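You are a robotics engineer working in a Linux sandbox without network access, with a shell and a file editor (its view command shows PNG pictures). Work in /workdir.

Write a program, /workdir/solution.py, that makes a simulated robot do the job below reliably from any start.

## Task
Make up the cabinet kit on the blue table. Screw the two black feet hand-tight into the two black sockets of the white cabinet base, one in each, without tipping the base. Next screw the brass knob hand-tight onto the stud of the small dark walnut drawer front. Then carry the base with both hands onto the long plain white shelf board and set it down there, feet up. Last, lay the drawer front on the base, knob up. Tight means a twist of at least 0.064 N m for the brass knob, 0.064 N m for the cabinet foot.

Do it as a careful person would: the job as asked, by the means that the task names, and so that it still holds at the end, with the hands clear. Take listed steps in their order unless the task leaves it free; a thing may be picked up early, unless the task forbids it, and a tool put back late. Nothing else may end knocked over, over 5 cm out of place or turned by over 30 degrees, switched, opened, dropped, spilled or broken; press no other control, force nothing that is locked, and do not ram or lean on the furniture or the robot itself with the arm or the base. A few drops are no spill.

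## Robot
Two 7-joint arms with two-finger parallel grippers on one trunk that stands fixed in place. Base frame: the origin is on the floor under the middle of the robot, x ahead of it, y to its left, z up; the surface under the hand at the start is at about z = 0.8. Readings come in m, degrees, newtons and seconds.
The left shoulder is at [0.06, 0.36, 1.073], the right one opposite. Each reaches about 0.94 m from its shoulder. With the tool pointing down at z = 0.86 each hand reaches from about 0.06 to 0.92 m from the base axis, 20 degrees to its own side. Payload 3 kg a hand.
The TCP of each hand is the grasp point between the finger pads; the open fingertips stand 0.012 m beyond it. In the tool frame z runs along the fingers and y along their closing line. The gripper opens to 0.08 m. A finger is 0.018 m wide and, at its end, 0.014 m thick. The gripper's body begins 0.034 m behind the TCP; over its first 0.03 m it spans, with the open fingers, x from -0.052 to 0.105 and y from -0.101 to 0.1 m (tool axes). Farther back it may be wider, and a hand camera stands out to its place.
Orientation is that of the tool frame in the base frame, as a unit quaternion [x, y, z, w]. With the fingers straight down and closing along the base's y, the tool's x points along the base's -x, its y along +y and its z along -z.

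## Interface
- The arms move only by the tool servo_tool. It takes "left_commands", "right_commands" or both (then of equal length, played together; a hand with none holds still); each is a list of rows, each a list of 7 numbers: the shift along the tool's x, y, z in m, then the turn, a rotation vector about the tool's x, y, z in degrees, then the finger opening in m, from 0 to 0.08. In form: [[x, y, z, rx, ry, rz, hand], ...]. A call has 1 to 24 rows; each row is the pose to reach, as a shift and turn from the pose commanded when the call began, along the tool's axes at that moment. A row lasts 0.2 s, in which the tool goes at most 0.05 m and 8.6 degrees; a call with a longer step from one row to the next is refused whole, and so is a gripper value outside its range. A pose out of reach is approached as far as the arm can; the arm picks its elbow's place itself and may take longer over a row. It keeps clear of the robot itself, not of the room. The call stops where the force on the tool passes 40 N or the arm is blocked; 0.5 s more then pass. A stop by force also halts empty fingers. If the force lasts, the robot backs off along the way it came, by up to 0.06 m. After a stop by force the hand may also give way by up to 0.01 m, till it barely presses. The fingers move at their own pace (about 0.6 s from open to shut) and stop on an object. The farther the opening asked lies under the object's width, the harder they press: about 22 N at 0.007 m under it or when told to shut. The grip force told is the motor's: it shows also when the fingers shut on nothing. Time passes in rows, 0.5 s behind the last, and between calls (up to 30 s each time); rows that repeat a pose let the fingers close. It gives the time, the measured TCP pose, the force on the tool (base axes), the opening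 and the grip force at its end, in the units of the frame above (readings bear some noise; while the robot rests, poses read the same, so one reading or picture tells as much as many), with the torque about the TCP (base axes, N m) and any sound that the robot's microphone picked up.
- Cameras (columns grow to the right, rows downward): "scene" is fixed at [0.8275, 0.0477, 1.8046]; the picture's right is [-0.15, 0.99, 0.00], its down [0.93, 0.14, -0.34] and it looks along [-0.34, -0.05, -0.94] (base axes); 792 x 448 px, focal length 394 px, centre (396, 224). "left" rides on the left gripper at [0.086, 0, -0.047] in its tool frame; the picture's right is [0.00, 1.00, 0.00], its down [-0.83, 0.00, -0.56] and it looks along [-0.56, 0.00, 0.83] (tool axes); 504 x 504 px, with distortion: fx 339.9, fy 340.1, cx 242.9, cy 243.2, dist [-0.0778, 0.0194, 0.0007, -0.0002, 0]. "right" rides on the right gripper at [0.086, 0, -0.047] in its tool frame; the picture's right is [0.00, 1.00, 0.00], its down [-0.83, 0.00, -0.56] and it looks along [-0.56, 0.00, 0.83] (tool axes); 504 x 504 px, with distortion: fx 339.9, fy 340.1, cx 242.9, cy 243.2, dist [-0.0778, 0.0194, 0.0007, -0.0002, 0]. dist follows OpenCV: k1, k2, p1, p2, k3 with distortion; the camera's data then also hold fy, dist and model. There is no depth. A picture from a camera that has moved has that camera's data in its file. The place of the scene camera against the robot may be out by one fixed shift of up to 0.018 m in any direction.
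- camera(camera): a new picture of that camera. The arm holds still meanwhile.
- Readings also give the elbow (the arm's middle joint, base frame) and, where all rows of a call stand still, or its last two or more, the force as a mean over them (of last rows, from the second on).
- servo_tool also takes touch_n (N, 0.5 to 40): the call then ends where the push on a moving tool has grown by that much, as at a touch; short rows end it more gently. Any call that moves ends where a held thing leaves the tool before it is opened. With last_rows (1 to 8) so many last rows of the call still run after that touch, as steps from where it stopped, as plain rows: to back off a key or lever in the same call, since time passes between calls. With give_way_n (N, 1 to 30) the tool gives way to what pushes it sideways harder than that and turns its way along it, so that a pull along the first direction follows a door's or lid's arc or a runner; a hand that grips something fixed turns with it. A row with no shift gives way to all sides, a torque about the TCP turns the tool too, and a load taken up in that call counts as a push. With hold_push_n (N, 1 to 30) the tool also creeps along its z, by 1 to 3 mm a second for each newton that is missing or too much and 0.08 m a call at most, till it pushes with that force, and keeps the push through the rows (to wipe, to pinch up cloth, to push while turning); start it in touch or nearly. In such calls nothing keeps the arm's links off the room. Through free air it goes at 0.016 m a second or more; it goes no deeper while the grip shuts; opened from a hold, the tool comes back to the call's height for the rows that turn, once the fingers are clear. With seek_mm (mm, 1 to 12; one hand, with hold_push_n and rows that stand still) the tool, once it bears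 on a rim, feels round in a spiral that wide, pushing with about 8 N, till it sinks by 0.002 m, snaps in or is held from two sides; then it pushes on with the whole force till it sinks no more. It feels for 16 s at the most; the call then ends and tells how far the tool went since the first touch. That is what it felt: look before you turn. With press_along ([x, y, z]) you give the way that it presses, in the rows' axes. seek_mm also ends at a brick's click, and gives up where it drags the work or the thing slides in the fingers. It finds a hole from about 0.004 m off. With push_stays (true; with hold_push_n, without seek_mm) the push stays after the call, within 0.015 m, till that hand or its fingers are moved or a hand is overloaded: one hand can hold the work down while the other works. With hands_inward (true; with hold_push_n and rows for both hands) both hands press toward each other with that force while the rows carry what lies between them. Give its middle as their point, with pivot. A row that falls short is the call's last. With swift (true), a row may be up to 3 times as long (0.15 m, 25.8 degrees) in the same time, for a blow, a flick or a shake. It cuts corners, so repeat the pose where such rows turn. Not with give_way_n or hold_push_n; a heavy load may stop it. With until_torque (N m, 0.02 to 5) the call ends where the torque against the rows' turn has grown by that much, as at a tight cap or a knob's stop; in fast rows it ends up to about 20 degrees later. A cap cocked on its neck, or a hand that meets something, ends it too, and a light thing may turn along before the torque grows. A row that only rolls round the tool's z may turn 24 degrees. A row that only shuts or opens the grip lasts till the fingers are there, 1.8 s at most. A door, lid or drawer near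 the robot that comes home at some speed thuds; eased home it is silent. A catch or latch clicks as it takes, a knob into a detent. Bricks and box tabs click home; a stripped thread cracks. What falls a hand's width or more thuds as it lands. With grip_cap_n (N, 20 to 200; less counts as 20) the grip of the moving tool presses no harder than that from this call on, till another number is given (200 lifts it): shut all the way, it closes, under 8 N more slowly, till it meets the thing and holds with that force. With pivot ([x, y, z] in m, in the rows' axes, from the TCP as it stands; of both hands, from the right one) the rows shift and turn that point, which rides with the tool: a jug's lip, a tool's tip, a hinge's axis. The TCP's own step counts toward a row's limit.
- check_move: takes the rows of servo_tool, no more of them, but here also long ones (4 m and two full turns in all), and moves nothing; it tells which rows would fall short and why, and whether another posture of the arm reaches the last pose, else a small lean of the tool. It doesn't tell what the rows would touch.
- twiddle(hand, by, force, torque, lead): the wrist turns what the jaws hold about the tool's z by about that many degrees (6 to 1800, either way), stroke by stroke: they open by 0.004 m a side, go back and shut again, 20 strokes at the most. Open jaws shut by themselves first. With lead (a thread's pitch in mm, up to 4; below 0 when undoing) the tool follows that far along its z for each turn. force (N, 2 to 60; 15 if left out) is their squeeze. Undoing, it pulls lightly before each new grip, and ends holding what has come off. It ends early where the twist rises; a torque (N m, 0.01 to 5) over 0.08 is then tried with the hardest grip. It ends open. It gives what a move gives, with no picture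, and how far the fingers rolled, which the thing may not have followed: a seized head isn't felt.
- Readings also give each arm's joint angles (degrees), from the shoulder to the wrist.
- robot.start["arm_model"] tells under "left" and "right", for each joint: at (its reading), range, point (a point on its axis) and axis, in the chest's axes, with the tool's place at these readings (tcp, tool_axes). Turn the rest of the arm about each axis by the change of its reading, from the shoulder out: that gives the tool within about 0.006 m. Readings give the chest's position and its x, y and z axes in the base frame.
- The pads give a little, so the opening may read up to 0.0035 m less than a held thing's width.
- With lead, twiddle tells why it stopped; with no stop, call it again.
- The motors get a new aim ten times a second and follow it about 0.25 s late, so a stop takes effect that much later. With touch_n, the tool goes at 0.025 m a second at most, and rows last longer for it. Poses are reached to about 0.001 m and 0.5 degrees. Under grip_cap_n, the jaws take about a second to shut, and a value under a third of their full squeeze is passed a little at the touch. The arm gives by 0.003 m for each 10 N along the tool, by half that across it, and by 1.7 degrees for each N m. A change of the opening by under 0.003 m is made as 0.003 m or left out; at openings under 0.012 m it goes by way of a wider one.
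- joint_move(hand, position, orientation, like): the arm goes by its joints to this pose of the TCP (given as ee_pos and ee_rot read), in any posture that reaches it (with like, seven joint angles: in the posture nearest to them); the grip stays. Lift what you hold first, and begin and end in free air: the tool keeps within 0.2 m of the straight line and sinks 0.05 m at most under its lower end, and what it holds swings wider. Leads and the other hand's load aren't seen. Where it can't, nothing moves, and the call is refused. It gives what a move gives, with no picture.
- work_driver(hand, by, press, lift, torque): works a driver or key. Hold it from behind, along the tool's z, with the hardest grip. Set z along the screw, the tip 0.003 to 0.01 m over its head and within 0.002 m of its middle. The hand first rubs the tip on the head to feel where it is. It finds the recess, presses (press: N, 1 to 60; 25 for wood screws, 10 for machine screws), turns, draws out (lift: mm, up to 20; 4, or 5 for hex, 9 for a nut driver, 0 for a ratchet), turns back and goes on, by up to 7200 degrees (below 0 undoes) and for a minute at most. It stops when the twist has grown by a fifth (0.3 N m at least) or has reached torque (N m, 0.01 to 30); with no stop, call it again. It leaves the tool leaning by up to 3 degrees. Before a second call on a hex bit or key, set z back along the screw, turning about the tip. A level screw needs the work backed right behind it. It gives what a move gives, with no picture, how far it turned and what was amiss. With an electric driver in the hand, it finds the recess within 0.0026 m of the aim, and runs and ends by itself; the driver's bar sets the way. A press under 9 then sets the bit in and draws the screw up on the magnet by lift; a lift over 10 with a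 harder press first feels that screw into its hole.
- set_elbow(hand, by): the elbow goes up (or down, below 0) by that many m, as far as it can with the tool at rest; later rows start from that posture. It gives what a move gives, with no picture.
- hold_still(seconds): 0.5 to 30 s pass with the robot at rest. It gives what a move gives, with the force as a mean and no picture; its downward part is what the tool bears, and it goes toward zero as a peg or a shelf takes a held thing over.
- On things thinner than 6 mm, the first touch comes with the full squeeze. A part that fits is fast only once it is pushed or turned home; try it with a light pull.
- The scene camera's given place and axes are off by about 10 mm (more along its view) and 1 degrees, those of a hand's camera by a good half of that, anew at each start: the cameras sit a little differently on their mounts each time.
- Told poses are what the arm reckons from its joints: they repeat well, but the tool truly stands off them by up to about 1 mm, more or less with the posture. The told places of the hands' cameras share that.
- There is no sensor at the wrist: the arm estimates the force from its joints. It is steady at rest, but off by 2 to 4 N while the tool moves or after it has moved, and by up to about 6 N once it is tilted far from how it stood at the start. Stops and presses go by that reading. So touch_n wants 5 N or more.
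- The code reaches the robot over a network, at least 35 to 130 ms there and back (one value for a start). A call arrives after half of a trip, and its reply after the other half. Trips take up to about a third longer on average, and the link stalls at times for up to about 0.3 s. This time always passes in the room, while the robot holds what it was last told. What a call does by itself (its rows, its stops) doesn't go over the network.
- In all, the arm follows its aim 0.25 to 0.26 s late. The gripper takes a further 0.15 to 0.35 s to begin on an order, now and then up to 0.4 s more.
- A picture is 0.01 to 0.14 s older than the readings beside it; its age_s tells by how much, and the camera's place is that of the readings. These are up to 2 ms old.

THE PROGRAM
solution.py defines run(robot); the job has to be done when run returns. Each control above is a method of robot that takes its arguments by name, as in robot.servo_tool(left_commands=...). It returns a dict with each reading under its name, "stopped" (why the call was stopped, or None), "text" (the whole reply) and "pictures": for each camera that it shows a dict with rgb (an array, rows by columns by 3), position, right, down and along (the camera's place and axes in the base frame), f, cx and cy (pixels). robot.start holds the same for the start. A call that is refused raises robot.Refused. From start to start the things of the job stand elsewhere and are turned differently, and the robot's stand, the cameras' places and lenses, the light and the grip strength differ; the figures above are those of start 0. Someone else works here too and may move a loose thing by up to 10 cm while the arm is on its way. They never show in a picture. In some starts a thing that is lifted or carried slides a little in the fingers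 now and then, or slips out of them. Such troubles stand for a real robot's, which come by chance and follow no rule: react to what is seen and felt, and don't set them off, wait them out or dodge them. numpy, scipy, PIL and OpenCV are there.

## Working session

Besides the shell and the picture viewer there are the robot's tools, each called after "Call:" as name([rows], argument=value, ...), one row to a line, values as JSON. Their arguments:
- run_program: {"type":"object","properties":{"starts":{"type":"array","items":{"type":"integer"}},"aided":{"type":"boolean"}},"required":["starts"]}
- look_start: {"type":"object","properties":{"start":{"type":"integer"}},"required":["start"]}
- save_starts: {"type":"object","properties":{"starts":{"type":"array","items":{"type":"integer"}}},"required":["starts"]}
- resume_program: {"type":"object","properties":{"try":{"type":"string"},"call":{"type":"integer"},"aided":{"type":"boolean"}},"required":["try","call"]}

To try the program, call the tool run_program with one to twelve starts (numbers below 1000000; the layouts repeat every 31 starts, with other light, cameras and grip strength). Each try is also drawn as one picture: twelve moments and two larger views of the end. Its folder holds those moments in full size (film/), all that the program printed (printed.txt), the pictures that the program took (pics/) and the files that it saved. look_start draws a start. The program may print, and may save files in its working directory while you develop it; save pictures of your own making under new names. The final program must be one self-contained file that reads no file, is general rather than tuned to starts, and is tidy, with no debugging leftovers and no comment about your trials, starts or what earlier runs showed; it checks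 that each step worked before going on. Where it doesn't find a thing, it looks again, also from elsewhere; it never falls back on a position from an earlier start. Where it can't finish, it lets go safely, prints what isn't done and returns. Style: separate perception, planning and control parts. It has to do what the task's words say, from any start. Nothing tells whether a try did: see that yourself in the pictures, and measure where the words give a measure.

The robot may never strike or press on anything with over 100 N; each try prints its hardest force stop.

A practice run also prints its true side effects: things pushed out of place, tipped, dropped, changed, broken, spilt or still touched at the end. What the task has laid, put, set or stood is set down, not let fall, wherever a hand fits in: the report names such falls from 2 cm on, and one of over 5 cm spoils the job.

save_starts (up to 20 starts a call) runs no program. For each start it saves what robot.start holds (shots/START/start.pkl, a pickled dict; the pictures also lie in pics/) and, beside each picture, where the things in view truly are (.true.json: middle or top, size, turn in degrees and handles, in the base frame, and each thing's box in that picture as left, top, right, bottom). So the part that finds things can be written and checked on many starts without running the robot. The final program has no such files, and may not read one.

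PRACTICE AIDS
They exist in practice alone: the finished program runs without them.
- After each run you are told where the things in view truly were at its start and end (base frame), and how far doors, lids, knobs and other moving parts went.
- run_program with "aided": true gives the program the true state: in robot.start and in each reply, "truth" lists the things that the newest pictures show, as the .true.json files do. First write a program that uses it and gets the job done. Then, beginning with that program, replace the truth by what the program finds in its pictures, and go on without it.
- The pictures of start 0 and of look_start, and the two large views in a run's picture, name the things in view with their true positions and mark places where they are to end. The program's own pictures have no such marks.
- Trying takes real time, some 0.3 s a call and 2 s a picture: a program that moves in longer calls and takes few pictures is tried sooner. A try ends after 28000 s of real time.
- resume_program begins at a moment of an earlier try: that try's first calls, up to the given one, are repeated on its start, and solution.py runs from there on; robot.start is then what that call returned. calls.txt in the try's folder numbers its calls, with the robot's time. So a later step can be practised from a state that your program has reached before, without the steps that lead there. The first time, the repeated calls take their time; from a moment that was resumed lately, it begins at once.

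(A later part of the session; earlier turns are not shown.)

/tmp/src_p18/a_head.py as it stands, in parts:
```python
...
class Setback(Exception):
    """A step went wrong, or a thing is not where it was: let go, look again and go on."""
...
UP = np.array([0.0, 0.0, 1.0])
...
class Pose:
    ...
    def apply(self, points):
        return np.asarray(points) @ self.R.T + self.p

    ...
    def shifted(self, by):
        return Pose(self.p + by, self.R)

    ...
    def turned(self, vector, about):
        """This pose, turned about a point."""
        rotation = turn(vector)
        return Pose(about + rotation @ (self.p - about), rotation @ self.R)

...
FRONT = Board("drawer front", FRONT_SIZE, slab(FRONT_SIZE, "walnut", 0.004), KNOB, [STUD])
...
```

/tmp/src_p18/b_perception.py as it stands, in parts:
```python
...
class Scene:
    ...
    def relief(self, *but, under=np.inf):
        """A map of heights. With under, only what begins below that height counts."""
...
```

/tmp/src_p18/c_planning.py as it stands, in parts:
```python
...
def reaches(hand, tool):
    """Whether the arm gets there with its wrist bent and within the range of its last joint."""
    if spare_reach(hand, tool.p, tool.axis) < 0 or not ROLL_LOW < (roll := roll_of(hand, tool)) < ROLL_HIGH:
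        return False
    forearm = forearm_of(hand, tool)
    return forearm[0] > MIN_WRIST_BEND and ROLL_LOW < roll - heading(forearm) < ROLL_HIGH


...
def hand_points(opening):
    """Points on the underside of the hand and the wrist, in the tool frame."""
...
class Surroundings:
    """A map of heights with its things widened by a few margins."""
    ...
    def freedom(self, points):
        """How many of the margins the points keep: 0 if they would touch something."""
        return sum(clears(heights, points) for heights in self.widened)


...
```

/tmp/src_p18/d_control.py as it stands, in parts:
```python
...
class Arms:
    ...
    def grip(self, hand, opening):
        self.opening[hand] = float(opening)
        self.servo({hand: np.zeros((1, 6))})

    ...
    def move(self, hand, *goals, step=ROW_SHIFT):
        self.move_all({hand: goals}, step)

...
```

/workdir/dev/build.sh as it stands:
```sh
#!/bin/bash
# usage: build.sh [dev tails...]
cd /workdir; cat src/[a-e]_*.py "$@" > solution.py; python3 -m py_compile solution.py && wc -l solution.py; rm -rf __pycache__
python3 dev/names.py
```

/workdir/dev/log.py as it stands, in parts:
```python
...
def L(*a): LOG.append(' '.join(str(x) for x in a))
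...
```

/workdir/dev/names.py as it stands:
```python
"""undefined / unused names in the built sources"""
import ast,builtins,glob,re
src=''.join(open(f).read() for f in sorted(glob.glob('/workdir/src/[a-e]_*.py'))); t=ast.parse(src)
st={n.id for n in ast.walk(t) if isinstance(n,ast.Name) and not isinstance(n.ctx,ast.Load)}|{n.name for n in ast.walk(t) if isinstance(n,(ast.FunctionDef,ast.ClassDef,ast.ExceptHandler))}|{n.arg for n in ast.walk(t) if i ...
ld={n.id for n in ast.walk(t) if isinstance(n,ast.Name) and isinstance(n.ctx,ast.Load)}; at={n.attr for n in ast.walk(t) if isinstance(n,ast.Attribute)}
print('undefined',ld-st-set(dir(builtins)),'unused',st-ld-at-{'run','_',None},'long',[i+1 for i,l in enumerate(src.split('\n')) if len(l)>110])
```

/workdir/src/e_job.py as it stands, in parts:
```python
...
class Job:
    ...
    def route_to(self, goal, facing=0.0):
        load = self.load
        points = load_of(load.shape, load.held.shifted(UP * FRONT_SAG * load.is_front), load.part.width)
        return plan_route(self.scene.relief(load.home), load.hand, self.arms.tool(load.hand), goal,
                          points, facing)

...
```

Call:
run_program(starts=[31101,31304,31002,31035,31169,31202], aided=true)

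```text
start 31101: the program ran to its end; ended at 435 s after 241 calls; force stops 0; side effects: none; picture: runs/060_start31101/film.png
truly, at the start (base frame, m): upturned cabinet base middle [0.7, -0.1, 0.815], turned 180.0 degrees; walnut drawer front middle [0.772, 0.14, 0.809], turned -173.0 degrees; white cabinet shelf middle [0.35, -0.1, 0.808], turned 90.0 degrees; cabinet foot middle [0.63, -0.3, 0.839], turned 90.0 degrees; cabinet foot middle [0.78, -0.3, 0.839], turned 90.0 degrees; brass knob middle [0.65, 0.1, 0.814], turned 90.0 degrees; meter power button middle [0.62, 0.315, 0.836], slid to -0.0 (shut 0.0, open 0.003); moisture meter middle [0.591, 0.315, 0.814], turned 90.0 degrees; nail batten middle [0.34, 0.32, 0.819], turned 92.0 degrees; cordless driver middle [0.53, 0.487, 0.83], turned 90.0 degrees; cordless driver battery middle [0.638, 0.47, 0.83], turned 90.0 degrees
truly, at the end (base frame, m): upturned cabinet base middle [0.351, -0.1, 0.831], turned 91.0 degrees; walnut drawer front middle [0.352, -0.101, 0.843], turned -179.0 degrees; white cabinet shelf middle [0.35, -0.1, 0.808], turned 90.0 degrees; driver direction slider middle [0.511, 0.466, 0.853], slid to 0.01 (shut 0.0, open 0.02); cordless driver middle [0.53, 0.487, 0.83], turned 90.0 degrees; meter power button middle [0.62, 0.315, 0.836], slid to -0.0 (shut 0.0, open 0.003); cordless driver battery middle [0.638, 0.47, 0.83], turned 90.0 degrees; moisture meter middle [0.591, 0.315, 0.814], turned 90.0 degrees; nail batten middle [0.34, 0.32, 0.819], turned 92.0 degrees; cabinet foot middle [0.352, -0.19, 0.885], turned -83.0 degrees; rubber mallet middle [0.255, 0.51, 0.829], turned -90.0 degrees; brass knob middle [0.352, -0.101, 0.866], turned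 -69.0 degrees; hammer middle [0.38, 0.62, 0.816], turned 90.0 degrees
truly, parts that move: meter power button slides from 0 (shut) to 3 (open) mm: -0 at the start, -0 to -0 on the way, -0 at the end; first nail slides from 0 (shut) to 20 (open) mm: 0 at the start, 0 to 0 on the way, 0 at the end; second nail slides from 0 (shut) to 20 (open) mm: 0 at the start, 0 to 0 on the way, 0 at the end; driver direction slider slides from 0 (shut) to 20 (open) mm: 10 at the start, 10 to 10 on the way, 10 at the end; driver trigger slides from 0 (shut) to 8 (open) mm: -0 at the start, -0 to -0 on the way, -0 at the end; third castor fork turns from 0 (shut) to 360 (open) degrees: 0 at the start, 0 to 0 on the way, 0 at the end; third castor wheel turns from 0 (shut) to 360 (open) degrees: -0 at the start, -0 to -0 on the way, -0 at the end; second castor fork turns from 0 (shut) to 360 (open) degrees: 0 at the start, 0 to 0 on the way, 0 at the end
The foot is tight: the base turns along.
The foot is tight: the base turns along.
The foot is tight: the base turns along.
The knob is tight: the drawer front turns along.
The job is done.

start 31304: the program ran to its end; ended at 430 s after 242 calls; force stops 0; side effects: none; picture: runs/060_start31304/film.png
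truly, at the start (base frame, m): upturned cabinet base middle [0.75, -0.05, 0.815], turned 180.0 degrees; walnut drawer front middle [0.789, 0.259, 0.809], turned 101.0 degrees; white cabinet shelf middle [0.387, -0.068, 0.808], turned 98.0 degrees; cabinet foot middle [0.68, -0.25, 0.839], turned 90.0 degrees; brass knob middle [0.7, 0.15, 0.814], turned 90.0 degrees; meter power button middle [0.67, 0.365, 0.836], slid to -0.0 (shut 0.0, open 0.003); moisture meter middle [0.641, 0.365, 0.814], turned 90.0 degrees; cabinet foot middle [0.83, -0.25, 0.839], turned 90.0 degrees; driver direction slider middle [0.561, 0.516, 0.853], slid to 0.01 (shut 0.0, open 0.02); cordless driver battery middle [0.688, 0.52, 0.83], turned 90.0 degrees; cordless driver middle [0.58, 0.537, 0.83], turned 90.0 degrees; driver trigger middle [0.57, 0.555, 0.83], slid to -0.0 (shut 0.0, open 0.008)
truly, at the end (base frame, m): upturned cabinet base middle [0.388, -0.068, 0.831], turned 99.0 degrees; walnut drawer front middle [0.388, -0.068, 0.843], turned 10.0 degrees; white cabinet shelf middle [0.387, -0.068, 0.808], turned 99.0 degrees; driver direction slider middle [0.561, 0.516, 0.853], slid to 0.01 (shut 0.0, open 0.02); first nail middle [0.392, 0.31, 0.854], slid to 0.0 (shut 0.0, open 0.02); nail batten middle [0.39, 0.37, 0.819], turned 92.0 degrees; cordless driver middle [0.58, 0.537, 0.83], turned 90.0 degrees; meter power button middle [0.67, 0.365, 0.836], slid to -0.0 (shut 0.0, open 0.003); driver trigger middle [0.57, 0.555, 0.83], slid to -0.0 (shut 0.0, open 0.008); moisture meter middle [0.641, 0.365, 0.814], turned 90.0 degrees; rubber mallet middle [0.305, 0.56, 0.829], turned -90.0 degrees; cordless driver battery middle [0.688, 0.52, 0.83], turned 90.0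 degrees; driver chuck middle [0.525, 0.628, 0.83], turned to -0.0 degrees (shut 0.0, open 360.0); cabinet foot middle [0.402, -0.157, 0.885], turned -74.0 degrees; fence lock lever middle [0.562, -0.765, 0.852], turned to -0.0 degrees (shut 0.0, open 70.0); table fence middle [0.585, -0.761, 0.82], slid to 0.0 (shut 0.0, open 0.42)
truly, parts that move: meter power button slides from 0 (shut) to 3 (open) mm: -0 at the start, -0 to -0 on the way, -0 at the end; driver direction slider slides from 0 (shut) to 20 (open) mm: 10 at the start, 10 to 10 on the way, 10 at the end; driver trigger slides from 0 (shut) to 8 (open) mm: -0 at the start, -0 to -0 on the way, -0 at the end; first nail slides from 0 (shut) to 20 (open) mm: 0 at the start, 0 to 0 on the way, 0 at the end; second nail slides from 0 (shut) to 20 (open) mm: 0 at the start, 0 to 0 on the way, 0 at the end; driver chuck turns from 0 (shut) to 360 (open) degrees: -0 at the start, -0 to -0 on the way, -0 at the end; third castor fork turns from 0 (shut) to 360 (open) degrees: 0 at the start, 0 to 0 on the way, 0 at the end; third castor wheel turns from 0 (shut) to 360 (open) degrees: -0 at the start, -0 to -0 on the way, -0 at the end
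The foot is tight: the base turns along.
The foot is tight: the base turns along.
The foot is tight: the base turns along.
The knob is tight: the drawer front turns along.
The job is done.

start 31002: the program ran to its end; ended at 482 s after 264 calls; force stops 0; side effects: none; picture: runs/060_start31002/film.png
truly, at the start (base frame, m): upturned cabinet base middle [0.741, 0.007, 0.815], turned -3.0 degrees; walnut drawer front middle [0.858, 0.284, 0.809], turned 29.0 degrees; white cabinet shelf middle [0.379, -0.123, 0.808], turned 81.0 degrees; cabinet foot middle [0.68, -0.2, 0.839], turned 90.0 degrees; brass knob middle [0.7, 0.2, 0.814], turned 90.0 degrees; nail batten middle [0.39, 0.42, 0.819], turned 92.0 degrees; meter power button middle [0.67, 0.415, 0.836], slid to -0.0 (shut 0.0, open 0.003); moisture meter middle [0.641, 0.415, 0.814], turned 90.0 degrees; cabinet foot middle [0.83, -0.2, 0.839], turned 90.0 degrees; driver direction slider middle [0.561, 0.566, 0.853], slid to 0.01 (shut 0.0, open 0.02); rubber mallet middle [0.305, 0.61, 0.829], turned -90.0 degrees; cordless driver middle [0.58, 0.587, 0.83], turned 90.0 degrees
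truly, at the end (base frame, m): upturned cabinet base middle [0.379, -0.123, 0.831], turned -99.0 degrees; walnut drawer front middle [0.379, -0.122, 0.843], turned -9.0 degrees; white cabinet shelf middle [0.379, -0.123, 0.808], turned 81.0 degrees; first nail middle [0.392, 0.36, 0.854], slid to 0.0 (shut 0.0, open 0.02); nail batten middle [0.39, 0.42, 0.819], turned 92.0 degrees; meter power button middle [0.67, 0.415, 0.836], slid to -0.0 (shut 0.0, open 0.003); moisture meter middle [0.641, 0.415, 0.814], turned 90.0 degrees; cordless driver middle [0.58, 0.587, 0.83], turned 90.0 degrees; cabinet foot middle [0.366, -0.212, 0.885], turned -75.0 degrees; rubber mallet middle [0.305, 0.61, 0.829], turned -90.0 degrees; cordless driver battery middle [0.688, 0.57, 0.83], turned 90.0 degrees; fence lock lever middle [0.563, -0.715, 0.852], turned to -0.0 degrees (shut 0.0, open 70.0); table fence middle [0.585, -0.711, 0.82], slid to 0.0 (shut 0.0, open 0.42); brass knob middle [0.379, -0.122, 0.866], turned -94.0 degrees
truly, parts that move: meter power button slides from 0 (shut) to 3 (open) mm: -0 at the start, -0 to -0 on the way, -0 at the end; driver direction slider slides from 0 (shut) to 20 (open) mm: 10 at the start, 10 to 10 on the way, 10 at the end; first nail slides from 0 (shut) to 20 (open) mm: 0 at the start, 0 to 0 on the way, 0 at the end; driver trigger slides from 0 (shut) to 8 (open) mm: -0 at the start, -0 to -0 on the way, -0 at the end; driver chuck turns from 0 (shut) to 360 (open) degrees: -0 at the start, -0 to -0 on the way, -0 at the end; third castor fork turns from 0 (shut) to 360 (open) degrees: 0 at the start, 0 to 0 on the way, 0 at the end; third castor wheel turns from 0 (shut) to 360 (open) degrees: -0 at the start, -0 to -0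 on the way, -0 at the end; fence lock lever turns from 0 (shut) to 70 (open) degrees: -0 at the start, -0 to -0 on the way, -0 at the end
The foot is tight: the base turns along.
The foot is tight: the base turns along.
The foot is tight: the base turns along.
The knob is tight: the drawer front turns along.
The job is done.

start 31035: the program ran to its end; ended at 450 s after 246 calls; force stops 0; side effects: none; picture: runs/060_start31035/film.png
truly, at the start (base frame, m): upturned cabinet base middle [0.719, -0.054, 0.815], turned 160.0 degrees; walnut drawer front middle [0.814, 0.229, 0.809], turned 65.0 degrees; white cabinet shelf middle [0.35, -0.05, 0.808], turned 90.0 degrees; cabinet foot middle [0.63, -0.25, 0.839], turned 90.0 degrees; brass knob middle [0.65, 0.15, 0.814], turned 90.0 degrees; meter power button middle [0.62, 0.365, 0.836], slid to -0.0 (shut 0.0, open 0.003); moisture meter middle [0.591, 0.365, 0.814], turned 90.0 degrees; cabinet foot middle [0.78, -0.25, 0.839], turned 90.0 degrees; nail batten middle [0.34, 0.37, 0.819], turned 92.0 degrees; cordless driver middle [0.53, 0.537, 0.83], turned 90.0 degrees; cordless driver battery middle [0.638, 0.52, 0.83], turned 90.0 degrees; rubber mallet middle [0.255, 0.56, 0.829], turned -90.0 degrees
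truly, at the end (base frame, m): upturned cabinet base middle [0.35, -0.061, 0.831], turned 91.0 degrees; walnut drawer front middle [0.351, -0.062, 0.843], turned 0.0 degrees; white cabinet shelf middle [0.35, -0.05, 0.808], turned 90.0 degrees; meter power button middle [0.62, 0.365, 0.836], slid to -0.0 (shut 0.0, open 0.003); cordless driver middle [0.53, 0.537, 0.83], turned 90.0 degrees; moisture meter middle [0.591, 0.365, 0.814], turned 90.0 degrees; nail batten middle [0.34, 0.37, 0.819], turned 92.0 degrees; cordless driver battery middle [0.638, 0.52, 0.83], turned 90.0 degrees; rubber mallet middle [0.255, 0.56, 0.829], turned -90.0 degrees; cabinet foot middle [0.351, -0.151, 0.885], turned -79.0 degrees; table fence middle [0.535, -0.761, 0.82], slid to 0.0 (shut 0.0, open 0.42); cabinet foot middle [0.349, 0.029, 0.885], turned -140.0 degrees
truly, parts that move: meter power button slides from 0 (shut) to 3 (open) mm: -0 at the start, -0 to -0 on the way, -0 at the end; first nail slides from 0 (shut) to 20 (open) mm: 0 at the start, 0 to 0 on the way, 0 at the end; third castor fork turns from 0 (shut) to 360 (open) degrees: 0 at the start, 0 to 0 on the way, 0 at the end; third castor wheel turns from 0 (shut) to 360 (open) degrees: -0 at the start, -0 to -0 on the way, -0 at the end; second castor fork turns from 0 (shut) to 360 (open) degrees: 0 at the start, 0 to 0 on the way, 0 at the end; second castor wheel turns from 0 (shut) to 360 (open) degrees: -0 at the start, -0 to -0 on the way, -0 at the end; table fence slides from 0 (shut) to 420 (open) mm: 0 at the start, 0 to 0 on the way, 0 at the end
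The foot is tight: the base turns along.
The foot is tight: the base turns along.
The foot is tight: the base turns along.
The knob is tight: the drawer front turns along.
The job is done.

start 31169: the program ran to its end; ended at 474 s after 262 calls; force stops 0; side effects: none; picture: runs/060_start31169/film.png
truly, at the start (base frame, m): upturned cabinet base middle [0.75, 0.0, 0.815], turned -180.0 degrees; walnut drawer front middle [0.792, 0.281, 0.809], turned -175.0 degrees; white cabinet shelf middle [0.4, 0.0, 0.808], turned 90.0 degrees; cabinet foot middle [0.68, -0.2, 0.839], turned 90.0 degrees; brass knob middle [0.7, 0.2, 0.814], turned 90.0 degrees; meter power button middle [0.67, 0.415, 0.836], slid to -0.0 (shut 0.0, open 0.003); moisture meter middle [0.641, 0.415, 0.814], turned 90.0 degrees; cabinet foot middle [0.83, -0.2, 0.839], turned 90.0 degrees; nail batten middle [0.39, 0.42, 0.819], turned 92.0 degrees; cordless driver middle [0.58, 0.587, 0.83], turned 90.0 degrees; cordless driver battery middle [0.688, 0.57, 0.83], turned 90.0 degrees
truly, at the end (base frame, m): upturned cabinet base middle [0.398, -0.02, 0.831], turned 90.0 degrees; walnut drawer front middle [0.398, -0.02, 0.843], turned -179.0 degrees; white cabinet shelf middle [0.4, 0.0, 0.808], turned 90.0 degrees; first nail middle [0.392, 0.36, 0.854], slid to 0.0 (shut 0.0, open 0.02); nail batten middle [0.39, 0.42, 0.819], turned 92.0 degrees; driver direction slider middle [0.561, 0.566, 0.853], slid to 0.01 (shut 0.0, open 0.02); meter power button middle [0.67, 0.415, 0.836], slid to -0.0 (shut 0.0, open 0.003); moisture meter middle [0.641, 0.415, 0.814], turned 90.0 degrees; cordless driver middle [0.58, 0.587, 0.83], turned 90.0 degrees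; driver trigger middle [0.57, 0.605, 0.83], slid to -0.0 (shut 0.0, open 0.008); rubber mallet middle [0.305, 0.61, 0.829], turned -90.0 degrees; cordless driver battery middle [0.688, 0.57, 0.83], turned 90.0 degrees; fence lock lever middle [0.563, -0.715, 0.852], turned to -0.0 degrees (shut 0.0, open 70.0); table fence middle [0.585, -0.711, 0.82], slid to 0.0 (shut 0.0, open 0.42); cabinet foot middle [0.398, 0.07, 0.885], turned -163.0 degrees; cabinet foot middle [0.399, -0.11, 0.885], turned -78.0 degrees
truly, parts that move: meter power button slides from 0 (shut) to 3 (open) mm: -0 at the start, -0 to -0 on the way, -0 at the end; first nail slides from 0 (shut) to 20 (open) mm: 0 at the start, 0 to 0 on the way, 0 at the end; third castor fork turns from 0 (shut) to 360 (open) degrees: 0 at the start, 0 to 0 on the way, 0 at the end; third castor wheel turns from 0 (shut) to 360 (open) degrees: -0 at the start, -0 to -0 on the way, -0 at the end; second castor fork turns from 0 (shut) to 360 (open) degrees: 0 at the start, 0 to 0 on the way, 0 at the end; second castor wheel turns from 0 (shut) to 360 (open) degrees: -0 at the start, -0 to -0 on the way, -0 at the end; driver direction slider slides from 0 (shut) to 20 (open) mm: 10 at the start, 10 to 10 on the way, 10 at the end; driver trigger slides from 0 (shut) to 8 (open) mm: -0 at the start, -0 to -0 on the way, -0 at the end
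The foot is tight: the arm feels 0.6 N m.
The foot is tight: the base turns along.
The foot is tight: the base turns along.
The knob is tight: the drawer front turns along.
The job is done.

start 31202: the program ran to its end; ended at 462 s after 260 calls; force stops 0; side effects: none; picture: runs/060_start31202/film.png
truly, at the start (base frame, m): upturned cabinet base middle [0.75, -0.1, 0.815], turned -180.0 degrees; walnut drawer front middle [0.807, 0.181, 0.809], turned -98.0 degrees; white cabinet shelf middle [0.386, -0.138, 0.808], turned 79.0 degrees; cabinet foot middle [0.68, -0.3, 0.839], turned 90.0 degrees; brass knob middle [0.7, 0.1, 0.814], turned 90.0 degrees; meter power button middle [0.67, 0.315, 0.836], slid to -0.0 (shut 0.0, open 0.003); moisture meter middle [0.641, 0.315, 0.814], turned 90.0 degrees; nail batten middle [0.39, 0.32, 0.819], turned 92.0 degrees; cabinet foot middle [0.83, -0.3, 0.839], turned 90.0 degrees; cordless driver middle [0.58, 0.487, 0.83], turned 90.0 degrees; cordless driver battery middle [0.688, 0.47, 0.83], turned 90.0 degrees
truly, at the end (base frame, m): upturned cabinet base middle [0.387, -0.139, 0.831], turned 80.0 degrees; walnut drawer front middle [0.389, -0.138, 0.843], turned 170.0 degrees; white cabinet shelf middle [0.386, -0.138, 0.808], turned 79.0 degrees; driver direction slider middle [0.561, 0.466, 0.853], slid to 0.01 (shut 0.0, open 0.02); second nail middle [0.388, 0.38, 0.854], slid to 0.0 (shut 0.0, open 0.02); cordless driver middle [0.58, 0.487, 0.83], turned 90.0 degrees; driver trigger middle [0.57, 0.505, 0.83], slid to -0.0 (shut 0.0, open 0.008); first nail middle [0.392, 0.26, 0.854], slid to 0.0 (shut 0.0, open 0.02); nail batten middle [0.39, 0.32, 0.819],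 turned 92.0 degrees; meter power button middle [0.67, 0.315, 0.836], slid to -0.0 (shut 0.0, open 0.003); cabinet foot middle [0.371, -0.227, 0.885], turned -84.0 degrees; moisture meter middle [0.641, 0.315, 0.814], turned 90.0 degrees; cordless driver battery middle [0.688, 0.47, 0.83], turned 90.0 degrees; rubber mallet middle [0.305, 0.51, 0.829], turned -90.0 degrees; brass knob middle [0.389, -0.138, 0.866], turned 166.0 degrees; hammer middle [0.43, 0.62, 0.816], turned 90.0 degrees
truly, parts that move: meter power button slides from 0 (shut) to 3 (open) mm: -0 at the start, -0 to -0 on the way, -0 at the end; first nail slides from 0 (shut) to 20 (open) mm: 0 at the start, 0 to 0 on the way, 0 at the end; second nail slides from 0 (shut) to 20 (open) mm: 0 at the start, 0 to 0 on the way, 0 at the end; driver direction slider slides from 0 (shut) to 20 (open) mm: 10 at the start, 10 to 10 on the way, 10 at the end; driver trigger slides from 0 (shut) to 8 (open) mm: -0 at the start, -0 to -0 on the way, -0 at the end; third castor fork turns from 0 (shut) to 360 (open) degrees: 0 at the start, 0 to 0 on the way, 0 at the end; third castor wheel turns from 0 (shut) to 360 (open) degrees: -0 at the start, -0 to -0 on the way, -0 at the end; second castor fork turns from 0 (shut) to 360 (open) degrees: 0 at the start, 0 to 0 on the way, 0 at the end
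The foot is tight: the base turns along.
The foot is tight: the base turns along.
The foot is tight: the base turns along.
The knob is tight: the drawer front turns along.
The job is done.
```

```bash
cd /workdir && dev/build.sh; grep -h "hold_push_n': 11" runs/060*/log.txt | sed 's/roll [^F]*F/F/g; s/Tz [^ ]* w [^ ]*//g' | cut -c1-190
```

```text
1998 solution.py
undefined set() unused {'__matmul__', '__init__', '__post_init__'} long []
  [207] t 381.4 8 {'hold_push_n': 11} l [0.3138, 0.0107, 0.8344] F [-5.3, 12.9, 0.3]  r [0.4443, -0.2555, 0.8338] F [2.8, -10.8, 2.9]  span 0.2965 
  [191] t 351.4 8 {'hold_push_n': 11} l [0.2651, 0.0606, 0.8351] F [-4.9, 13.3, 0.0]  r [0.4351, -0.183, 0.8343] F [3.4, -7.6, 5.2]  span 0.2971 
  [189] t 342.1 8 {'hold_push_n': 11} l [0.2658, 0.0222, 0.8341] F [-5.2, 11.8, 0.6]  r [0.4359, -0.2216, 0.8336] F [3.1, -9.1, 3.8]  span 0.2973 
  [208] t 376.9 8 {'hold_push_n': 11} l [0.3137, 0.1022, 0.8338] F [-6.6, 11.0, 0.6]  r [0.4836, -0.1418, 0.8344] F [3.5, -12.0, 5.4]  span 0.2973 
  [205] t 362.8 8 {'hold_push_n': 11} l [0.3271, -0.0029, 0.8337] F [-5.3, 11.2, 0.0]  r [0.4482, -0.2738, 0.8333] F [1.3, -11.9, 2.3]  span 0.2967 
  [190] t 336.2 8 {'hold_push_n': 11} l [0.2857, 0.0399, 0.8347] F [-9.5, 10.7, 2.8]  r [0.4897, -0.1765, 0.8341] F [4.5, -9.2, 4.2]  span 0.2974 
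```

```bash
cd /workdir && ls dev | grep -v '^t[0-9]'; cat dev/knobdrop.py; cat dev/frontdrop.py 2>/dev/null; awk '$2>375 && $2<440' runs/058_start62199/calls.txt | grep -c camera
```

```text
basedrop.py
build.sh
camlib.py
colors.py
dr.py
ed.py
exp1.py
exp2.py
exp3.py
exp4.py
exp5.py
footdrop.py
good_021.py
kn.sh
knobdrop.py
late.py
lay.py
lg.py
lib0.py
log.py
m.png
m2.png
mkcases.py
mkfalls.py
mont.py
names.py
off.py
p1.py
p10.py
p11.py
p12.py
p13.py
p14.py
p15.py
p16.py
p17.py
p2.py
p3.py
p4.py
p5.py
p6.py
p7.py
p8.py
p9.py
par.sh
rec.py
reg.py
regall.sh
short.py
slide.py
st.py
summ.py
topple.py
tz.py
x1.py
x2.py
x3.py
x4.py
x5.py
x6.py
# drops the knob (and then goes on with the knob step only)
MAX_ROUNDS = 9
_steps = Job.steps_left
def steps_left(self): return [s for s in _steps(self) if 'knob' in s[0]]
Job.steps_left = steps_left
_bring = Job.bring
DROPS = [0]
def bring(self, goal, facing=0.0):
    load = self.load
    if DROPS[0] < 1 and load.part is KNOB:
        DROPS[0] += 1
        rng = np.random.default_rng(int(abs(self.scene.poses[FRONT].yaw) * 1000) % 100000 + 1)
        route = plan_route(self.scene.relief(load.home), load.hand, self.arms.tool(load.hand), goal, load_of(load.shape, load.held, load.part.width), facing)
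        k = int(len(route) * rng.uniform(0.25, 0.8)); end = route[k]
        if load.home.tilt < 1: end = end.turned(45 * rng.choice([-1, 1]) * end.R[:, 1], end.p).shifted(UP * 0.02)
        self.arms.move(load.hand, *route[:k], end, step=0.02)
        self.arms.grip(load.hand, 0.055); self.arms.move(load.hand, end.shifted(UP * 0.05)); self.arms.grip(load.hand, 0)
        raise Setback("TEST DROP")
    return _bring(self, goal, facing)
Job.bring = bring
16
```

```bash
cd /workdir && cat > dev/mixdrop.py <<'E'
# whole job; drops the knob three times and the drawer front up to four times
_bring = Job.bring
DROPS = {'knob': 0, 'front': 0}
def bring(self, goal, facing=0.0):
    load = self.load
    kind = 'front' if load.is_front else load.part.name
    if DROPS.get(kind, 9) < (3 if kind == 'knob' else 4):
        DROPS[kind] += 1
        rng = np.random.default_rng(int(abs(self.scene.poses[FRONT].yaw) * 1000) % 100000 + DROPS[kind])
        route = self.route_to(goal, facing)
        k = int(len(route) * (rng.uniform(0.3, 0.99) if kind == 'knob' else rng.uniform(0.25, 0.75))); end = route[k]
        for _ in range(50 * (kind == 'knob')):
            e = end.turned(rng.uniform(30, 45) * rng.choice([-1, 1]) * end.R[:, 1], end.p).shifted(UP * rng.uniform(0.005, 0.025))
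            if reaches(load.hand, e) and Surroundings(self.scene.relief(load.home)).freedom(e.apply(hand_points(0.055))): end = e; break
        self.arms.move(load.hand, *route[:k], end, step=0.02)
        self.arms.grip(load.hand, 0.055); self.load = None; self.arms.move(load.hand, end.shifted(UP * 0.05))
        raise Setback("TEST DROP")
    return _bring(self, goal, facing)
Job.bring = bring
_print = print
def print(*a):
    if 'TEST DROP' in str(a[0]) or 'tight' in str(a[0]): L('PRINT', *a)
    else: _print(*a)
E
dev/build.sh dev/log.py dev/mixdrop.py
```

```text
2132 solution.py
undefined set() unused {'__post_init__', '__matmul__', '__init__'} long []
```

Call:
run_program(starts=[2,5,12,19,23,27], aided=true)

```text
start 2: the program ran to its end; ended at 1076 s after 553 calls; force stops 0; side effects: none; picture: runs/061_start2/film.png
truly, at the start (base frame, m): upturned cabinet base middle [0.741, 0.007, 0.815], turned -3.0 degrees; walnut drawer front middle [0.858, 0.284, 0.809], turned 29.0 degrees; white cabinet shelf middle [0.379, -0.123, 0.808], turned 81.0 degrees; cabinet foot middle [0.68, -0.2, 0.839], turned 90.0 degrees; cabinet foot middle [0.83, -0.2, 0.839], turned 90.0 degrees; brass knob middle [0.7, 0.2, 0.814], turned 90.0 degrees; meter power button middle [0.67, 0.415, 0.836], slid to -0.0 (shut 0.0, open 0.003); moisture meter middle [0.641, 0.415, 0.814], turned 90.0 degrees; nail batten middle [0.39, 0.42, 0.819], turned 92.0 degrees; driver direction slider middle [0.561, 0.566, 0.853], slid to 0.01 (shut 0.0, open 0.02); fence lock lever middle [0.563, -0.715, 0.852], turned to -0.0 degrees (shut 0.0, open 70.0); cordless driver middle [0.58, 0.587, 0.83], turned 90.0 degrees; table fence middle [0.585,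 -0.711, 0.82], slid to 0.0 (shut 0.0, open 0.42)
truly, at the end (base frame, m): upturned cabinet base middle [0.38, -0.123, 0.831], turned -98.0 degrees; walnut drawer front middle [0.382, -0.122, 0.843], turned -8.0 degrees; white cabinet shelf middle [0.379, -0.123, 0.808], turned 81.0 degrees; first nail middle [0.392, 0.36, 0.854], slid to 0.0 (shut 0.0, open 0.02); nail batten middle [0.39, 0.42, 0.819], turned 92.0 degrees; driver direction slider middle [0.561, 0.566, 0.853], slid to 0.01 (shut 0.0, open 0.02); meter power button middle [0.67, 0.416, 0.836], slid to -0.0 (shut 0.0, open 0.003); moisture meter middle [0.641, 0.416, 0.814], turned 90.0 degrees; cordless driver middle [0.58, 0.587, 0.83], turned 90.0 degrees; cabinet foot middle [0.368, -0.212, 0.885], turned -78.0 degrees; driver trigger middle [0.57, 0.605, 0.83], slid to -0.0 (shut 0.0, open 0.008); rubber mallet middle [0.305, 0.61, 0.829], turned -90.0 degrees; cordless driver battery middle [0.688, 0.57, 0.83], turned 90.0 degrees; fence lock lever middle [0.563, -0.715, 0.852], turned to -0.0 degrees (shut 0.0, open 70.0); driver chuck middle [0.525, 0.678, 0.83], turned to -0.0 degrees (shut 0.0, open 360.0); table fence middle [0.585, -0.711, 0.82], slid to 0.0 (shut 0.0, open 0.42)
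truly, parts that move: meter power button slides from 0 (shut) to 3 (open) mm: -0 at the start, -0 to -0 on the way, -0 at the end; driver direction slider slides from 0 (shut) to 20 (open) mm: 10 at the start, 10 to 10 on the way, 10 at the end; fence lock lever turns from 0 (shut) to 70 (open) degrees: -0 at the start, -0 to -0 on the way, -0 at the end; table fence slides from 0 (shut) to 420 (open) mm: 0 at the start, 0 to 0 on the way, 0 at the end; first nail slides from 0 (shut) to 20 (open) mm: 0 at the start, 0 to 0 on the way, 0 at the end; driver trigger slides from 0 (shut) to 8 (open) mm: -0 at the start, -0 to -0 on the way, -0 at the end; driver chuck turns from 0 (shut) to 360 (open) degrees: -0 at the start, -0 to -0 on the way, -0 at the end; third castor fork turns from 0 (shut) to 360 (open) degrees: 0 at the start, 0 to 0 on the way, 0 at the end
Setback: stopped in row 8 (left hand): the held thing left the tool; the commanded pose is now the measured one
Setback: the fingers missed the knob
Setback: stopped in row 6 (left hand): the held thing left the tool; the commanded pose is now the measured one
Setback: stopped in row 4 (right hand): the held thing left the tool; the commanded pose is now the measured one
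The job is done.

start 5: the program ran to its end; ended at 1193 s after 616 calls; force stops 0; side effects: none; picture: runs/061_start5/film.png
truly, at the start (base frame, m): upturned cabinet base middle [0.75, -0.05, 0.815], turned 180.0 degrees; walnut drawer front middle [0.867, 0.232, 0.809], turned 177.0 degrees; white cabinet shelf middle [0.394, -0.112, 0.808], turned 83.0 degrees; brass knob middle [0.7, 0.15, 0.814], turned 90.0 degrees; meter power button middle [0.67, 0.365, 0.836], slid to -0.0 (shut 0.0, open 0.003); cabinet foot middle [0.68, -0.25, 0.839], turned 90.0 degrees; moisture meter middle [0.641, 0.365, 0.814], turned 90.0 degrees; nail batten middle [0.39, 0.37, 0.819], turned 92.0 degrees; cabinet foot middle [0.83, -0.25, 0.839], turned 90.0 degrees; cordless driver middle [0.58, 0.537, 0.83], turned 90.0 degrees; rubber mallet middle [0.305, 0.56, 0.829], turned -90.0 degrees
truly, at the end (base frame, m): upturned cabinet base middle [0.394, -0.11, 0.831], turned 84.0 degrees; walnut drawer front middle [0.459, -0.114, 0.843], turned 169.0 degrees; white cabinet shelf middle [0.394, -0.112, 0.808], turned 83.0 degrees; first nail middle [0.392, 0.31, 0.854], slid to 0.0 (shut 0.0, open 0.02); nail batten middle [0.39, 0.37, 0.819], turned 92.0 degrees; cordless driver middle [0.58, 0.537, 0.83], turned 90.0 degrees; meter power button middle [0.67, 0.366, 0.836], slid to -0.0 (shut 0.0, open 0.003); moisture meter middle [0.642, 0.365, 0.814], turned 90.0 degrees; cabinet foot middle [0.385, -0.199, 0.885], turned -91.0 degrees; rubber mallet middle [0.305, 0.56, 0.829], turned -90.0 degrees; brass knob middle [0.459, -0.114, 0.866], turned -90.0 degrees; table fence middle [0.585, -0.761, 0.82], slid to 0.0 (shut 0.0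, open 0.42)
truly, parts that move: meter power button slides from 0 (shut) to 3 (open) mm: -0 at the start, -0 to -0 on the way, -0 at the end; first nail slides from 0 (shut) to 20 (open) mm: 0 at the start, 0 to 0 on the way, 0 at the end; second nail slides from 0 (shut) to 20 (open) mm: 0 at the start, 0 to 0 on the way, 0 at the end; third castor fork turns from 0 (shut) to 360 (open) degrees: 0 at the start, 0 to 0 on the way, 0 at the end; third castor wheel turns from 0 (shut) to 360 (open) degrees: -0 at the start, -0 to -0 on the way, -0 at the end; second castor fork turns from 0 (shut) to 360 (open) degrees: 0 at the start, 0 to 0 on the way, 0 at the end; second castor wheel turns from 0 (shut) to 360 (open) degrees: -0 at the start, -0 to -0 on the way, -0 at the end; table fence slides from 0 (shut) to 420 (open) mm: 0 at the start, 0 to 0 on the way, 0 at the end
Setback: the left hand met nothing under it
Setback: not found: drawer front
Setback: there is no way to move the drawer front
Setback: there is no way to move the drawer front
Setback: there is no way to move the drawer front
Setback: there is no way to move the drawer front
Setback: there is no way to move the drawer front
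Not done: lay the drawer front on the base.

start 12: the program ran to its end; ended at 1182 s after 623 calls; force stops 2, the hardest at 40 N; side effects: none; picture: runs/061_start12/film.png
truly, at the start (base frame, m): upturned cabinet base middle [0.739, -0.025, 0.815], turned 19.0 degrees; walnut drawer front middle [0.827, 0.215, 0.809], turned -174.0 degrees; white cabinet shelf middle [0.4, -0.05, 0.808], turned 90.0 degrees; meter power button middle [0.67, 0.365, 0.836], slid to -0.0 (shut 0.0, open 0.003); moisture meter middle [0.641, 0.365, 0.814], turned 90.0 degrees; brass knob middle [0.7, 0.15, 0.814], turned 90.0 degrees; cabinet foot middle [0.68, -0.25, 0.839], turned 90.0 degrees; cordless driver battery middle [0.688, 0.52, 0.83], turned 90.0 degrees; cordless driver middle [0.58, 0.537, 0.83], turned 90.0 degrees; cabinet foot middle [0.83, -0.25, 0.839], turned 90.0 degrees; rubber mallet middle [0.305, 0.56, 0.829], turned -90.0 degrees
truly, at the end (base frame, m): upturned cabinet base middle [0.399, -0.049, 0.831], turned -89.0 degrees; walnut drawer front middle [0.399, -0.049, 0.843], turned -179.0 degrees; white cabinet shelf middle [0.4, -0.05, 0.808], turned 90.0 degrees; first nail middle [0.392, 0.31, 0.854], slid to 0.0 (shut 0.0, open 0.02); nail batten middle [0.39, 0.37, 0.819], turned 92.0 degrees; cordless driver middle [0.58, 0.537, 0.83], turned 90.0 degrees; meter power button middle [0.67, 0.365, 0.836], slid to -0.0 (shut 0.0, open 0.003); moisture meter middle [0.641, 0.365, 0.814], turned 90.0 degrees; rubber mallet middle [0.305, 0.56, 0.829], turned -90.0 degrees; cordless driver battery middle [0.688, 0.52, 0.83], turned 90.0 degrees; cabinet foot middle [0.401, -0.139, 0.885], turned -66.0 degrees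; cabinet foot middle [0.398, 0.041, 0.885], turned 179.0 degrees; table fence middle [0.585, -0.761, 0.82], slid to 0.0 (shut 0.0, open 0.42)
truly, parts that move: meter power button slides from 0 (shut) to 3 (open) mm: -0 at the start, -0 to -0 on the way, -0 at the end; first nail slides from 0 (shut) to 20 (open) mm: 0 at the start, 0 to 0 on the way, 0 at the end; second nail slides from 0 (shut) to 20 (open) mm: 0 at the start, 0 to 0 on the way, 0 at the end; third castor fork turns from 0 (shut) to 360 (open) degrees: 0 at the start, 0 to 0 on the way, 0 at the end; third castor wheel turns from 0 (shut) to 360 (open) degrees: -0 at the start, -0 to -0 on the way, -0 at the end; second castor fork turns from 0 (shut) to 360 (open) degrees: 0 at the start, 0 to 0 on the way, 0 at the end; second castor wheel turns from 0 (shut) to 360 (open) degrees: -0 at the start, -0 to -0 on the way, -0 at the end; table fence slides from 0 (shut) to 420 (open) mm: 0 at the start, 0 to 0 on the way, 0 at the end
Setback: stopped in row 5 (right hand): the held thing left the tool; the commanded pose is now the measured one
Setback: stopped in row 2 (left hand): the force on the tool passed its limit at 40 N (the readings are from after the s
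Setback: stopped in row 5 (left hand): the held thing left the tool; the commanded pose is now the measured one
Setback: stopped in row 4 (left hand): the held thing left the tool; the commanded pose is now the measured one
Setback: the fingers missed the knob
Setback: stopped in row 6 (left hand): the force on the tool passed its limit at 40 N (the readings are from after the s
Setback: stopped in row 4 (left hand): the held thing left the tool; the commanded pose is now the measured one
The job is done.

start 19: the program ran to its end; ended at 1416 s after 719 calls; force stops 0; side effects: none; picture: runs/061_start19/film.png
truly, at the start (base frame, m): upturned cabinet base middle [0.7, 0.0, 0.815], turned 180.0 degrees; walnut drawer front middle [0.789, 0.306, 0.809], turned -101.0 degrees; white cabinet shelf middle [0.35, 0.0, 0.808], turned 90.0 degrees; meter power button middle [0.62, 0.415, 0.836], slid to -0.0 (shut 0.0, open 0.003); brass knob middle [0.65, 0.2, 0.814], turned 90.0 degrees; moisture meter middle [0.591, 0.415, 0.814], turned 90.0 degrees; cabinet foot middle [0.63, -0.2, 0.839], turned 90.0 degrees; driver direction slider middle [0.511, 0.566, 0.853], slid to 0.01 (shut 0.0, open 0.02); cordless driver battery middle [0.638, 0.57, 0.83], turned 90.0 degrees; cabinet foot middle [0.78, -0.2, 0.839], turned 90.0 degrees; cordless driver middle [0.53, 0.587, 0.83], turned 90.0 degrees; nail batten middle [0.34, 0.42, 0.819], turned 92.0 degrees; driver trigger middle [0.52, 0.605, 0.83], slid to -0.0 (shut 0.0, open 0.008)
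truly, at the end (base frame, m): upturned cabinet base middle [0.35, -0.06, 0.831], turned 90.0 degrees; walnut drawer front middle [0.401, -0.045, 0.843], turned -163.0 degrees; white cabinet shelf middle [0.35, 0.0, 0.808], turned 90.0 degrees; meter power button middle [0.62, 0.415, 0.836], slid to -0.0 (shut 0.0, open 0.003); first nail middle [0.342, 0.36, 0.854], slid to 0.0 (shut 0.0, open 0.02); driver direction slider middle [0.511, 0.566, 0.853], slid to 0.01 (shut 0.0, open 0.02); moisture meter middle [0.591, 0.415, 0.814], turned 90.0 degrees; cordless driver middle [0.53, 0.587, 0.83], turned 90.0 degrees; nail batten middle [0.34, 0.42, 0.819], turned 92.0 degrees; driver trigger middle [0.52, 0.605, 0.83], slid to -0.0 (shut 0.0, open 0.008); cordless driver battery middle [0.638, 0.57, 0.83], turned 90.0 degrees; fence lock lever middle [0.512, -0.715, 0.852], turned to -0.0 degrees (shut 0.0, open 70.0); driver chuck middle [0.475, 0.678, 0.83], turned to -0.0 degrees (shut 0.0, open 360.0); cabinet foot middle [0.351, -0.15, 0.885], turned -87.0 degrees; table fence middle [0.535, -0.711, 0.82], slid to 0.0 (shut 0.0, open 0.42); cabinet foot middle [0.35, 0.03, 0.885], turned -163.0 degrees
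truly, parts that move: meter power button slides from 0 (shut) to 3 (open) mm: -0 at the start, -0 to -0 on the way, -0 at the end; driver direction slider slides from 0 (shut) to 20 (open) mm: 10 at the start, 10 to 10 on the way, 10 at the end; driver trigger slides from 0 (shut) to 8 (open) mm: -0 at the start, -0 to -0 on the way, -0 at the end; first nail slides from 0 (shut) to 20 (open) mm: 0 at the start, 0 to 0 on the way, 0 at the end; driver chuck turns from 0 (shut) to 360 (open) degrees: -0 at the start, -0 to -0 on the way, -0 at the end; third castor fork turns from 0 (shut) to 360 (open) degrees: 0 at the start, 0 to 0 on the way, 0 at the end; fence lock lever turns from 0 (shut) to 70 (open) degrees: -0 at the start, -0 to -0 on the way, -0 at the end; table fence slides from 0 (shut) to 420 (open) mm: 0 at the start, 0 to 0 on the way, 0 at the end
Setback: the foot is askew in the fingers
Setback: something is in the way of setting it down
Setback: stopped in row 11 (left hand): the held thing left the tool; the commanded pose is now the measured one
Setback: stopped in row 4 (left hand): the held thing left the tool; the commanded pose is now the measured one
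Setback: there is no way to move the drawer front
Setback: there is no way to move the drawer front
Setback: there is no way to move the drawer front
Setback: there is no way to move the drawer front
Setback: there is no way to move the drawer front
Setback: there is no way to move the drawer front
Not done: lay the drawer front on the base.

start 23: the program ran to its end; ended at 1109 s after 550 calls; force stops 0; side effects: none; picture: runs/061_start23/film.png
truly, at the start (base frame, m): upturned cabinet base middle [0.75, -0.05, 0.815], turned -180.0 degrees; walnut drawer front middle [0.817, 0.233, 0.809], turned 172.0 degrees; white cabinet shelf middle [0.4, -0.05, 0.808], turned 90.0 degrees; cabinet foot middle [0.68, -0.25, 0.839], turned 90.0 degrees; brass knob middle [0.7, 0.15, 0.814], turned 90.0 degrees; meter power button middle [0.67, 0.365, 0.836], slid to -0.0 (shut 0.0, open 0.003); cabinet foot middle [0.83, -0.25, 0.839], turned 90.0 degrees; moisture meter middle [0.641, 0.365, 0.814], turned 90.0 degrees; nail batten middle [0.39, 0.37, 0.819], turned 92.0 degrees; driver direction slider middle [0.561, 0.516, 0.853], slid to 0.01 (shut 0.0, open 0.02); cordless driver middle [0.58, 0.537, 0.83], turned 90.0 degrees
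truly, at the end (base frame, m): upturned cabinet base middle [0.401, -0.05, 0.831], turned 91.0 degrees; walnut drawer front middle [0.471, -0.049, 0.843], turned 176.0 degrees; white cabinet shelf middle [0.4, -0.05, 0.808], turned 90.0 degrees; driver direction slider middle [0.561, 0.516, 0.853], slid to 0.01 (shut 0.0, open 0.02); first nail middle [0.392, 0.31, 0.854], slid to 0.0 (shut 0.0, open 0.02); nail batten middle [0.39, 0.37, 0.819], turned 92.0 degrees; cordless driver middle [0.58, 0.537, 0.83], turned 90.0 degrees; driver trigger middle [0.57, 0.555, 0.83], slid to -0.0 (shut 0.0, open 0.008); moisture meter middle [0.641, 0.365, 0.814], turned 90.0 degrees; rubber mallet middle [0.305, 0.56, 0.829], turned -90.0 degrees; cordless driver battery middle [0.688, 0.52, 0.83], turned 90.0 degrees; driver chuck middle [0.525, 0.628, 0.83], turned to -0.0 degrees (shut 0.0, open 360.0); cabinet foot middle [0.401, -0.14, 0.885], turned -79.0 degrees; fence lock lever middle [0.563, -0.765, 0.852], turned to -0.0 degrees (shut 0.0, open 70.0); cabinet foot middle [0.4, 0.04, 0.885], turned -162.0 degrees; table fence middle [0.585, -0.761, 0.82], slid to 0.0 (shut 0.0, open 0.42)
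truly, parts that move: meter power button slides from 0 (shut) to 3 (open) mm: -0 at the start, -0 to -0 on the way, -0 at the end; driver direction slider slides from 0 (shut) to 20 (open) mm: 10 at the start, 10 to 10 on the way, 10 at the end; first nail slides from 0 (shut) to 20 (open) mm: 0 at the start, 0 to 0 on the way, 0 at the end; second nail slides from 0 (shut) to 20 (open) mm: 0 at the start, 0 to 0 on the way, 0 at the end; driver trigger slides from 0 (shut) to 8 (open) mm: -0 at the start, -0 to -0 on the way, -0 at the end; driver chuck turns from 0 (shut) to 360 (open) degrees: -0 at the start, -0 to -0 on the way, -0 at the end; third castor fork turns from 0 (shut) to 360 (open) degrees: 0 at the start, 0 to 0 on the way, 0 at the end; third castor wheel turns from 0 (shut) to 360 (open) degrees: -0 at the start, -0 to -0 on the way, -0 at the end
Setback: there is no way to move the drawer front
Setback: there is no way to move the drawer front
Setback: there is no way to move the drawer front
Setback: there is no way to move the drawer front
Setback: there is no way to move the drawer front
Setback: there is no way to move the drawer front
Setback: there is no way to move the drawer front
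Not done: lay the drawer front on the base.

start 27: the program ran to its end; ended at 919 s after 476 calls; force stops 0; side effects: none; picture: runs/061_start27/film.png
truly, at the start (base frame, m): upturned cabinet base middle [0.75, 0.0, 0.815], turned -180.0 degrees; walnut drawer front middle [0.831, 0.284, 0.809], turned 11.0 degrees; white cabinet shelf middle [0.4, 0.0, 0.808], turned 90.0 degrees; cabinet foot middle [0.68, -0.2, 0.839], turned 90.0 degrees; meter power button middle [0.67, 0.415, 0.836], slid to -0.0 (shut 0.0, open 0.003); moisture meter middle [0.641, 0.415, 0.814], turned 90.0 degrees; brass knob middle [0.7, 0.2, 0.814], turned 90.0 degrees; nail batten middle [0.39, 0.42, 0.819], turned 92.0 degrees; cabinet foot middle [0.83, -0.2, 0.839], turned 90.0 degrees; cordless driver middle [0.58, 0.587, 0.83], turned 90.0 degrees; cordless driver battery middle [0.688, 0.57, 0.83], turned 90.0 degrees; rubber mallet middle [0.305, 0.61, 0.829], turned -90.0 degrees
truly, at the end (base frame, m): upturned cabinet base middle [0.4, -0.019, 0.831], turned 90.0 degrees; walnut drawer front middle [0.401, -0.017, 0.843], turned 0.0 degrees; white cabinet shelf middle [0.4, 0.0, 0.808], turned 90.0 degrees; first nail middle [0.392, 0.36, 0.854], slid to 0.0 (shut 0.0, open 0.02); nail batten middle [0.39, 0.42, 0.819], turned 92.0 degrees; meter power button middle [0.67, 0.415, 0.836], slid to -0.0 (shut 0.0, open 0.003); moisture meter middle [0.641, 0.415, 0.814], turned 90.0 degrees; cordless driver middle [0.58, 0.587, 0.83], turned 90.0 degrees; rubber mallet middle [0.305, 0.61, 0.829], turned -90.0 degrees; cordless driver battery middle [0.688, 0.57, 0.83], turned 90.0 degrees; fence lock lever middle [0.563, -0.715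, 0.852], turned to -0.0 degrees (shut 0.0, open 70.0); table fence middle [0.585, -0.711, 0.82], slid to 0.0 (shut 0.0, open 0.42); cabinet foot middle [0.4, 0.071, 0.885], turned -163.0 degrees; cabinet foot middle [0.401, -0.109, 0.885], turned -75.0 degrees
truly, parts that move: meter power button slides from 0 (shut) to 3 (open) mm: -0 at the start, -0 to -0 on the way, -0 at the end; first nail slides from 0 (shut) to 20 (open) mm: 0 at the start, 0 to 0 on the way, 0 at the end; driver chuck turns from 0 (shut) to 360 (open) degrees: -0 at the start, -0 to -0 on the way, -0 at the end; third castor fork turns from 0 (shut) to 360 (open) degrees: 0 at the start, 0 to 0 on the way, 0 at the end; third castor wheel turns from 0 (shut) to 360 (open) degrees: -0 at the start, -0 to -0 on the way, -0 at the end; second castor fork turns from 0 (shut) to 360 (open) degrees: 0 at the start, 0 to 0 on the way, 0 at the end; fence lock lever turns from 0 (shut) to 70 (open) degrees: -0 at the start, -0 to -0 on the way, -0 at the end; table fence slides from 0 (shut) to 420 (open) mm: 0 at the start, 0 to 0 on the way, 0 at the end
Setback: not found: drawer front
The job is done.
```

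```bash
cd /workdir && dev/build.sh
```

```text
1998 solution.py
undefined set() unused {'__post_init__', '__init__', '__matmul__'} long []
```

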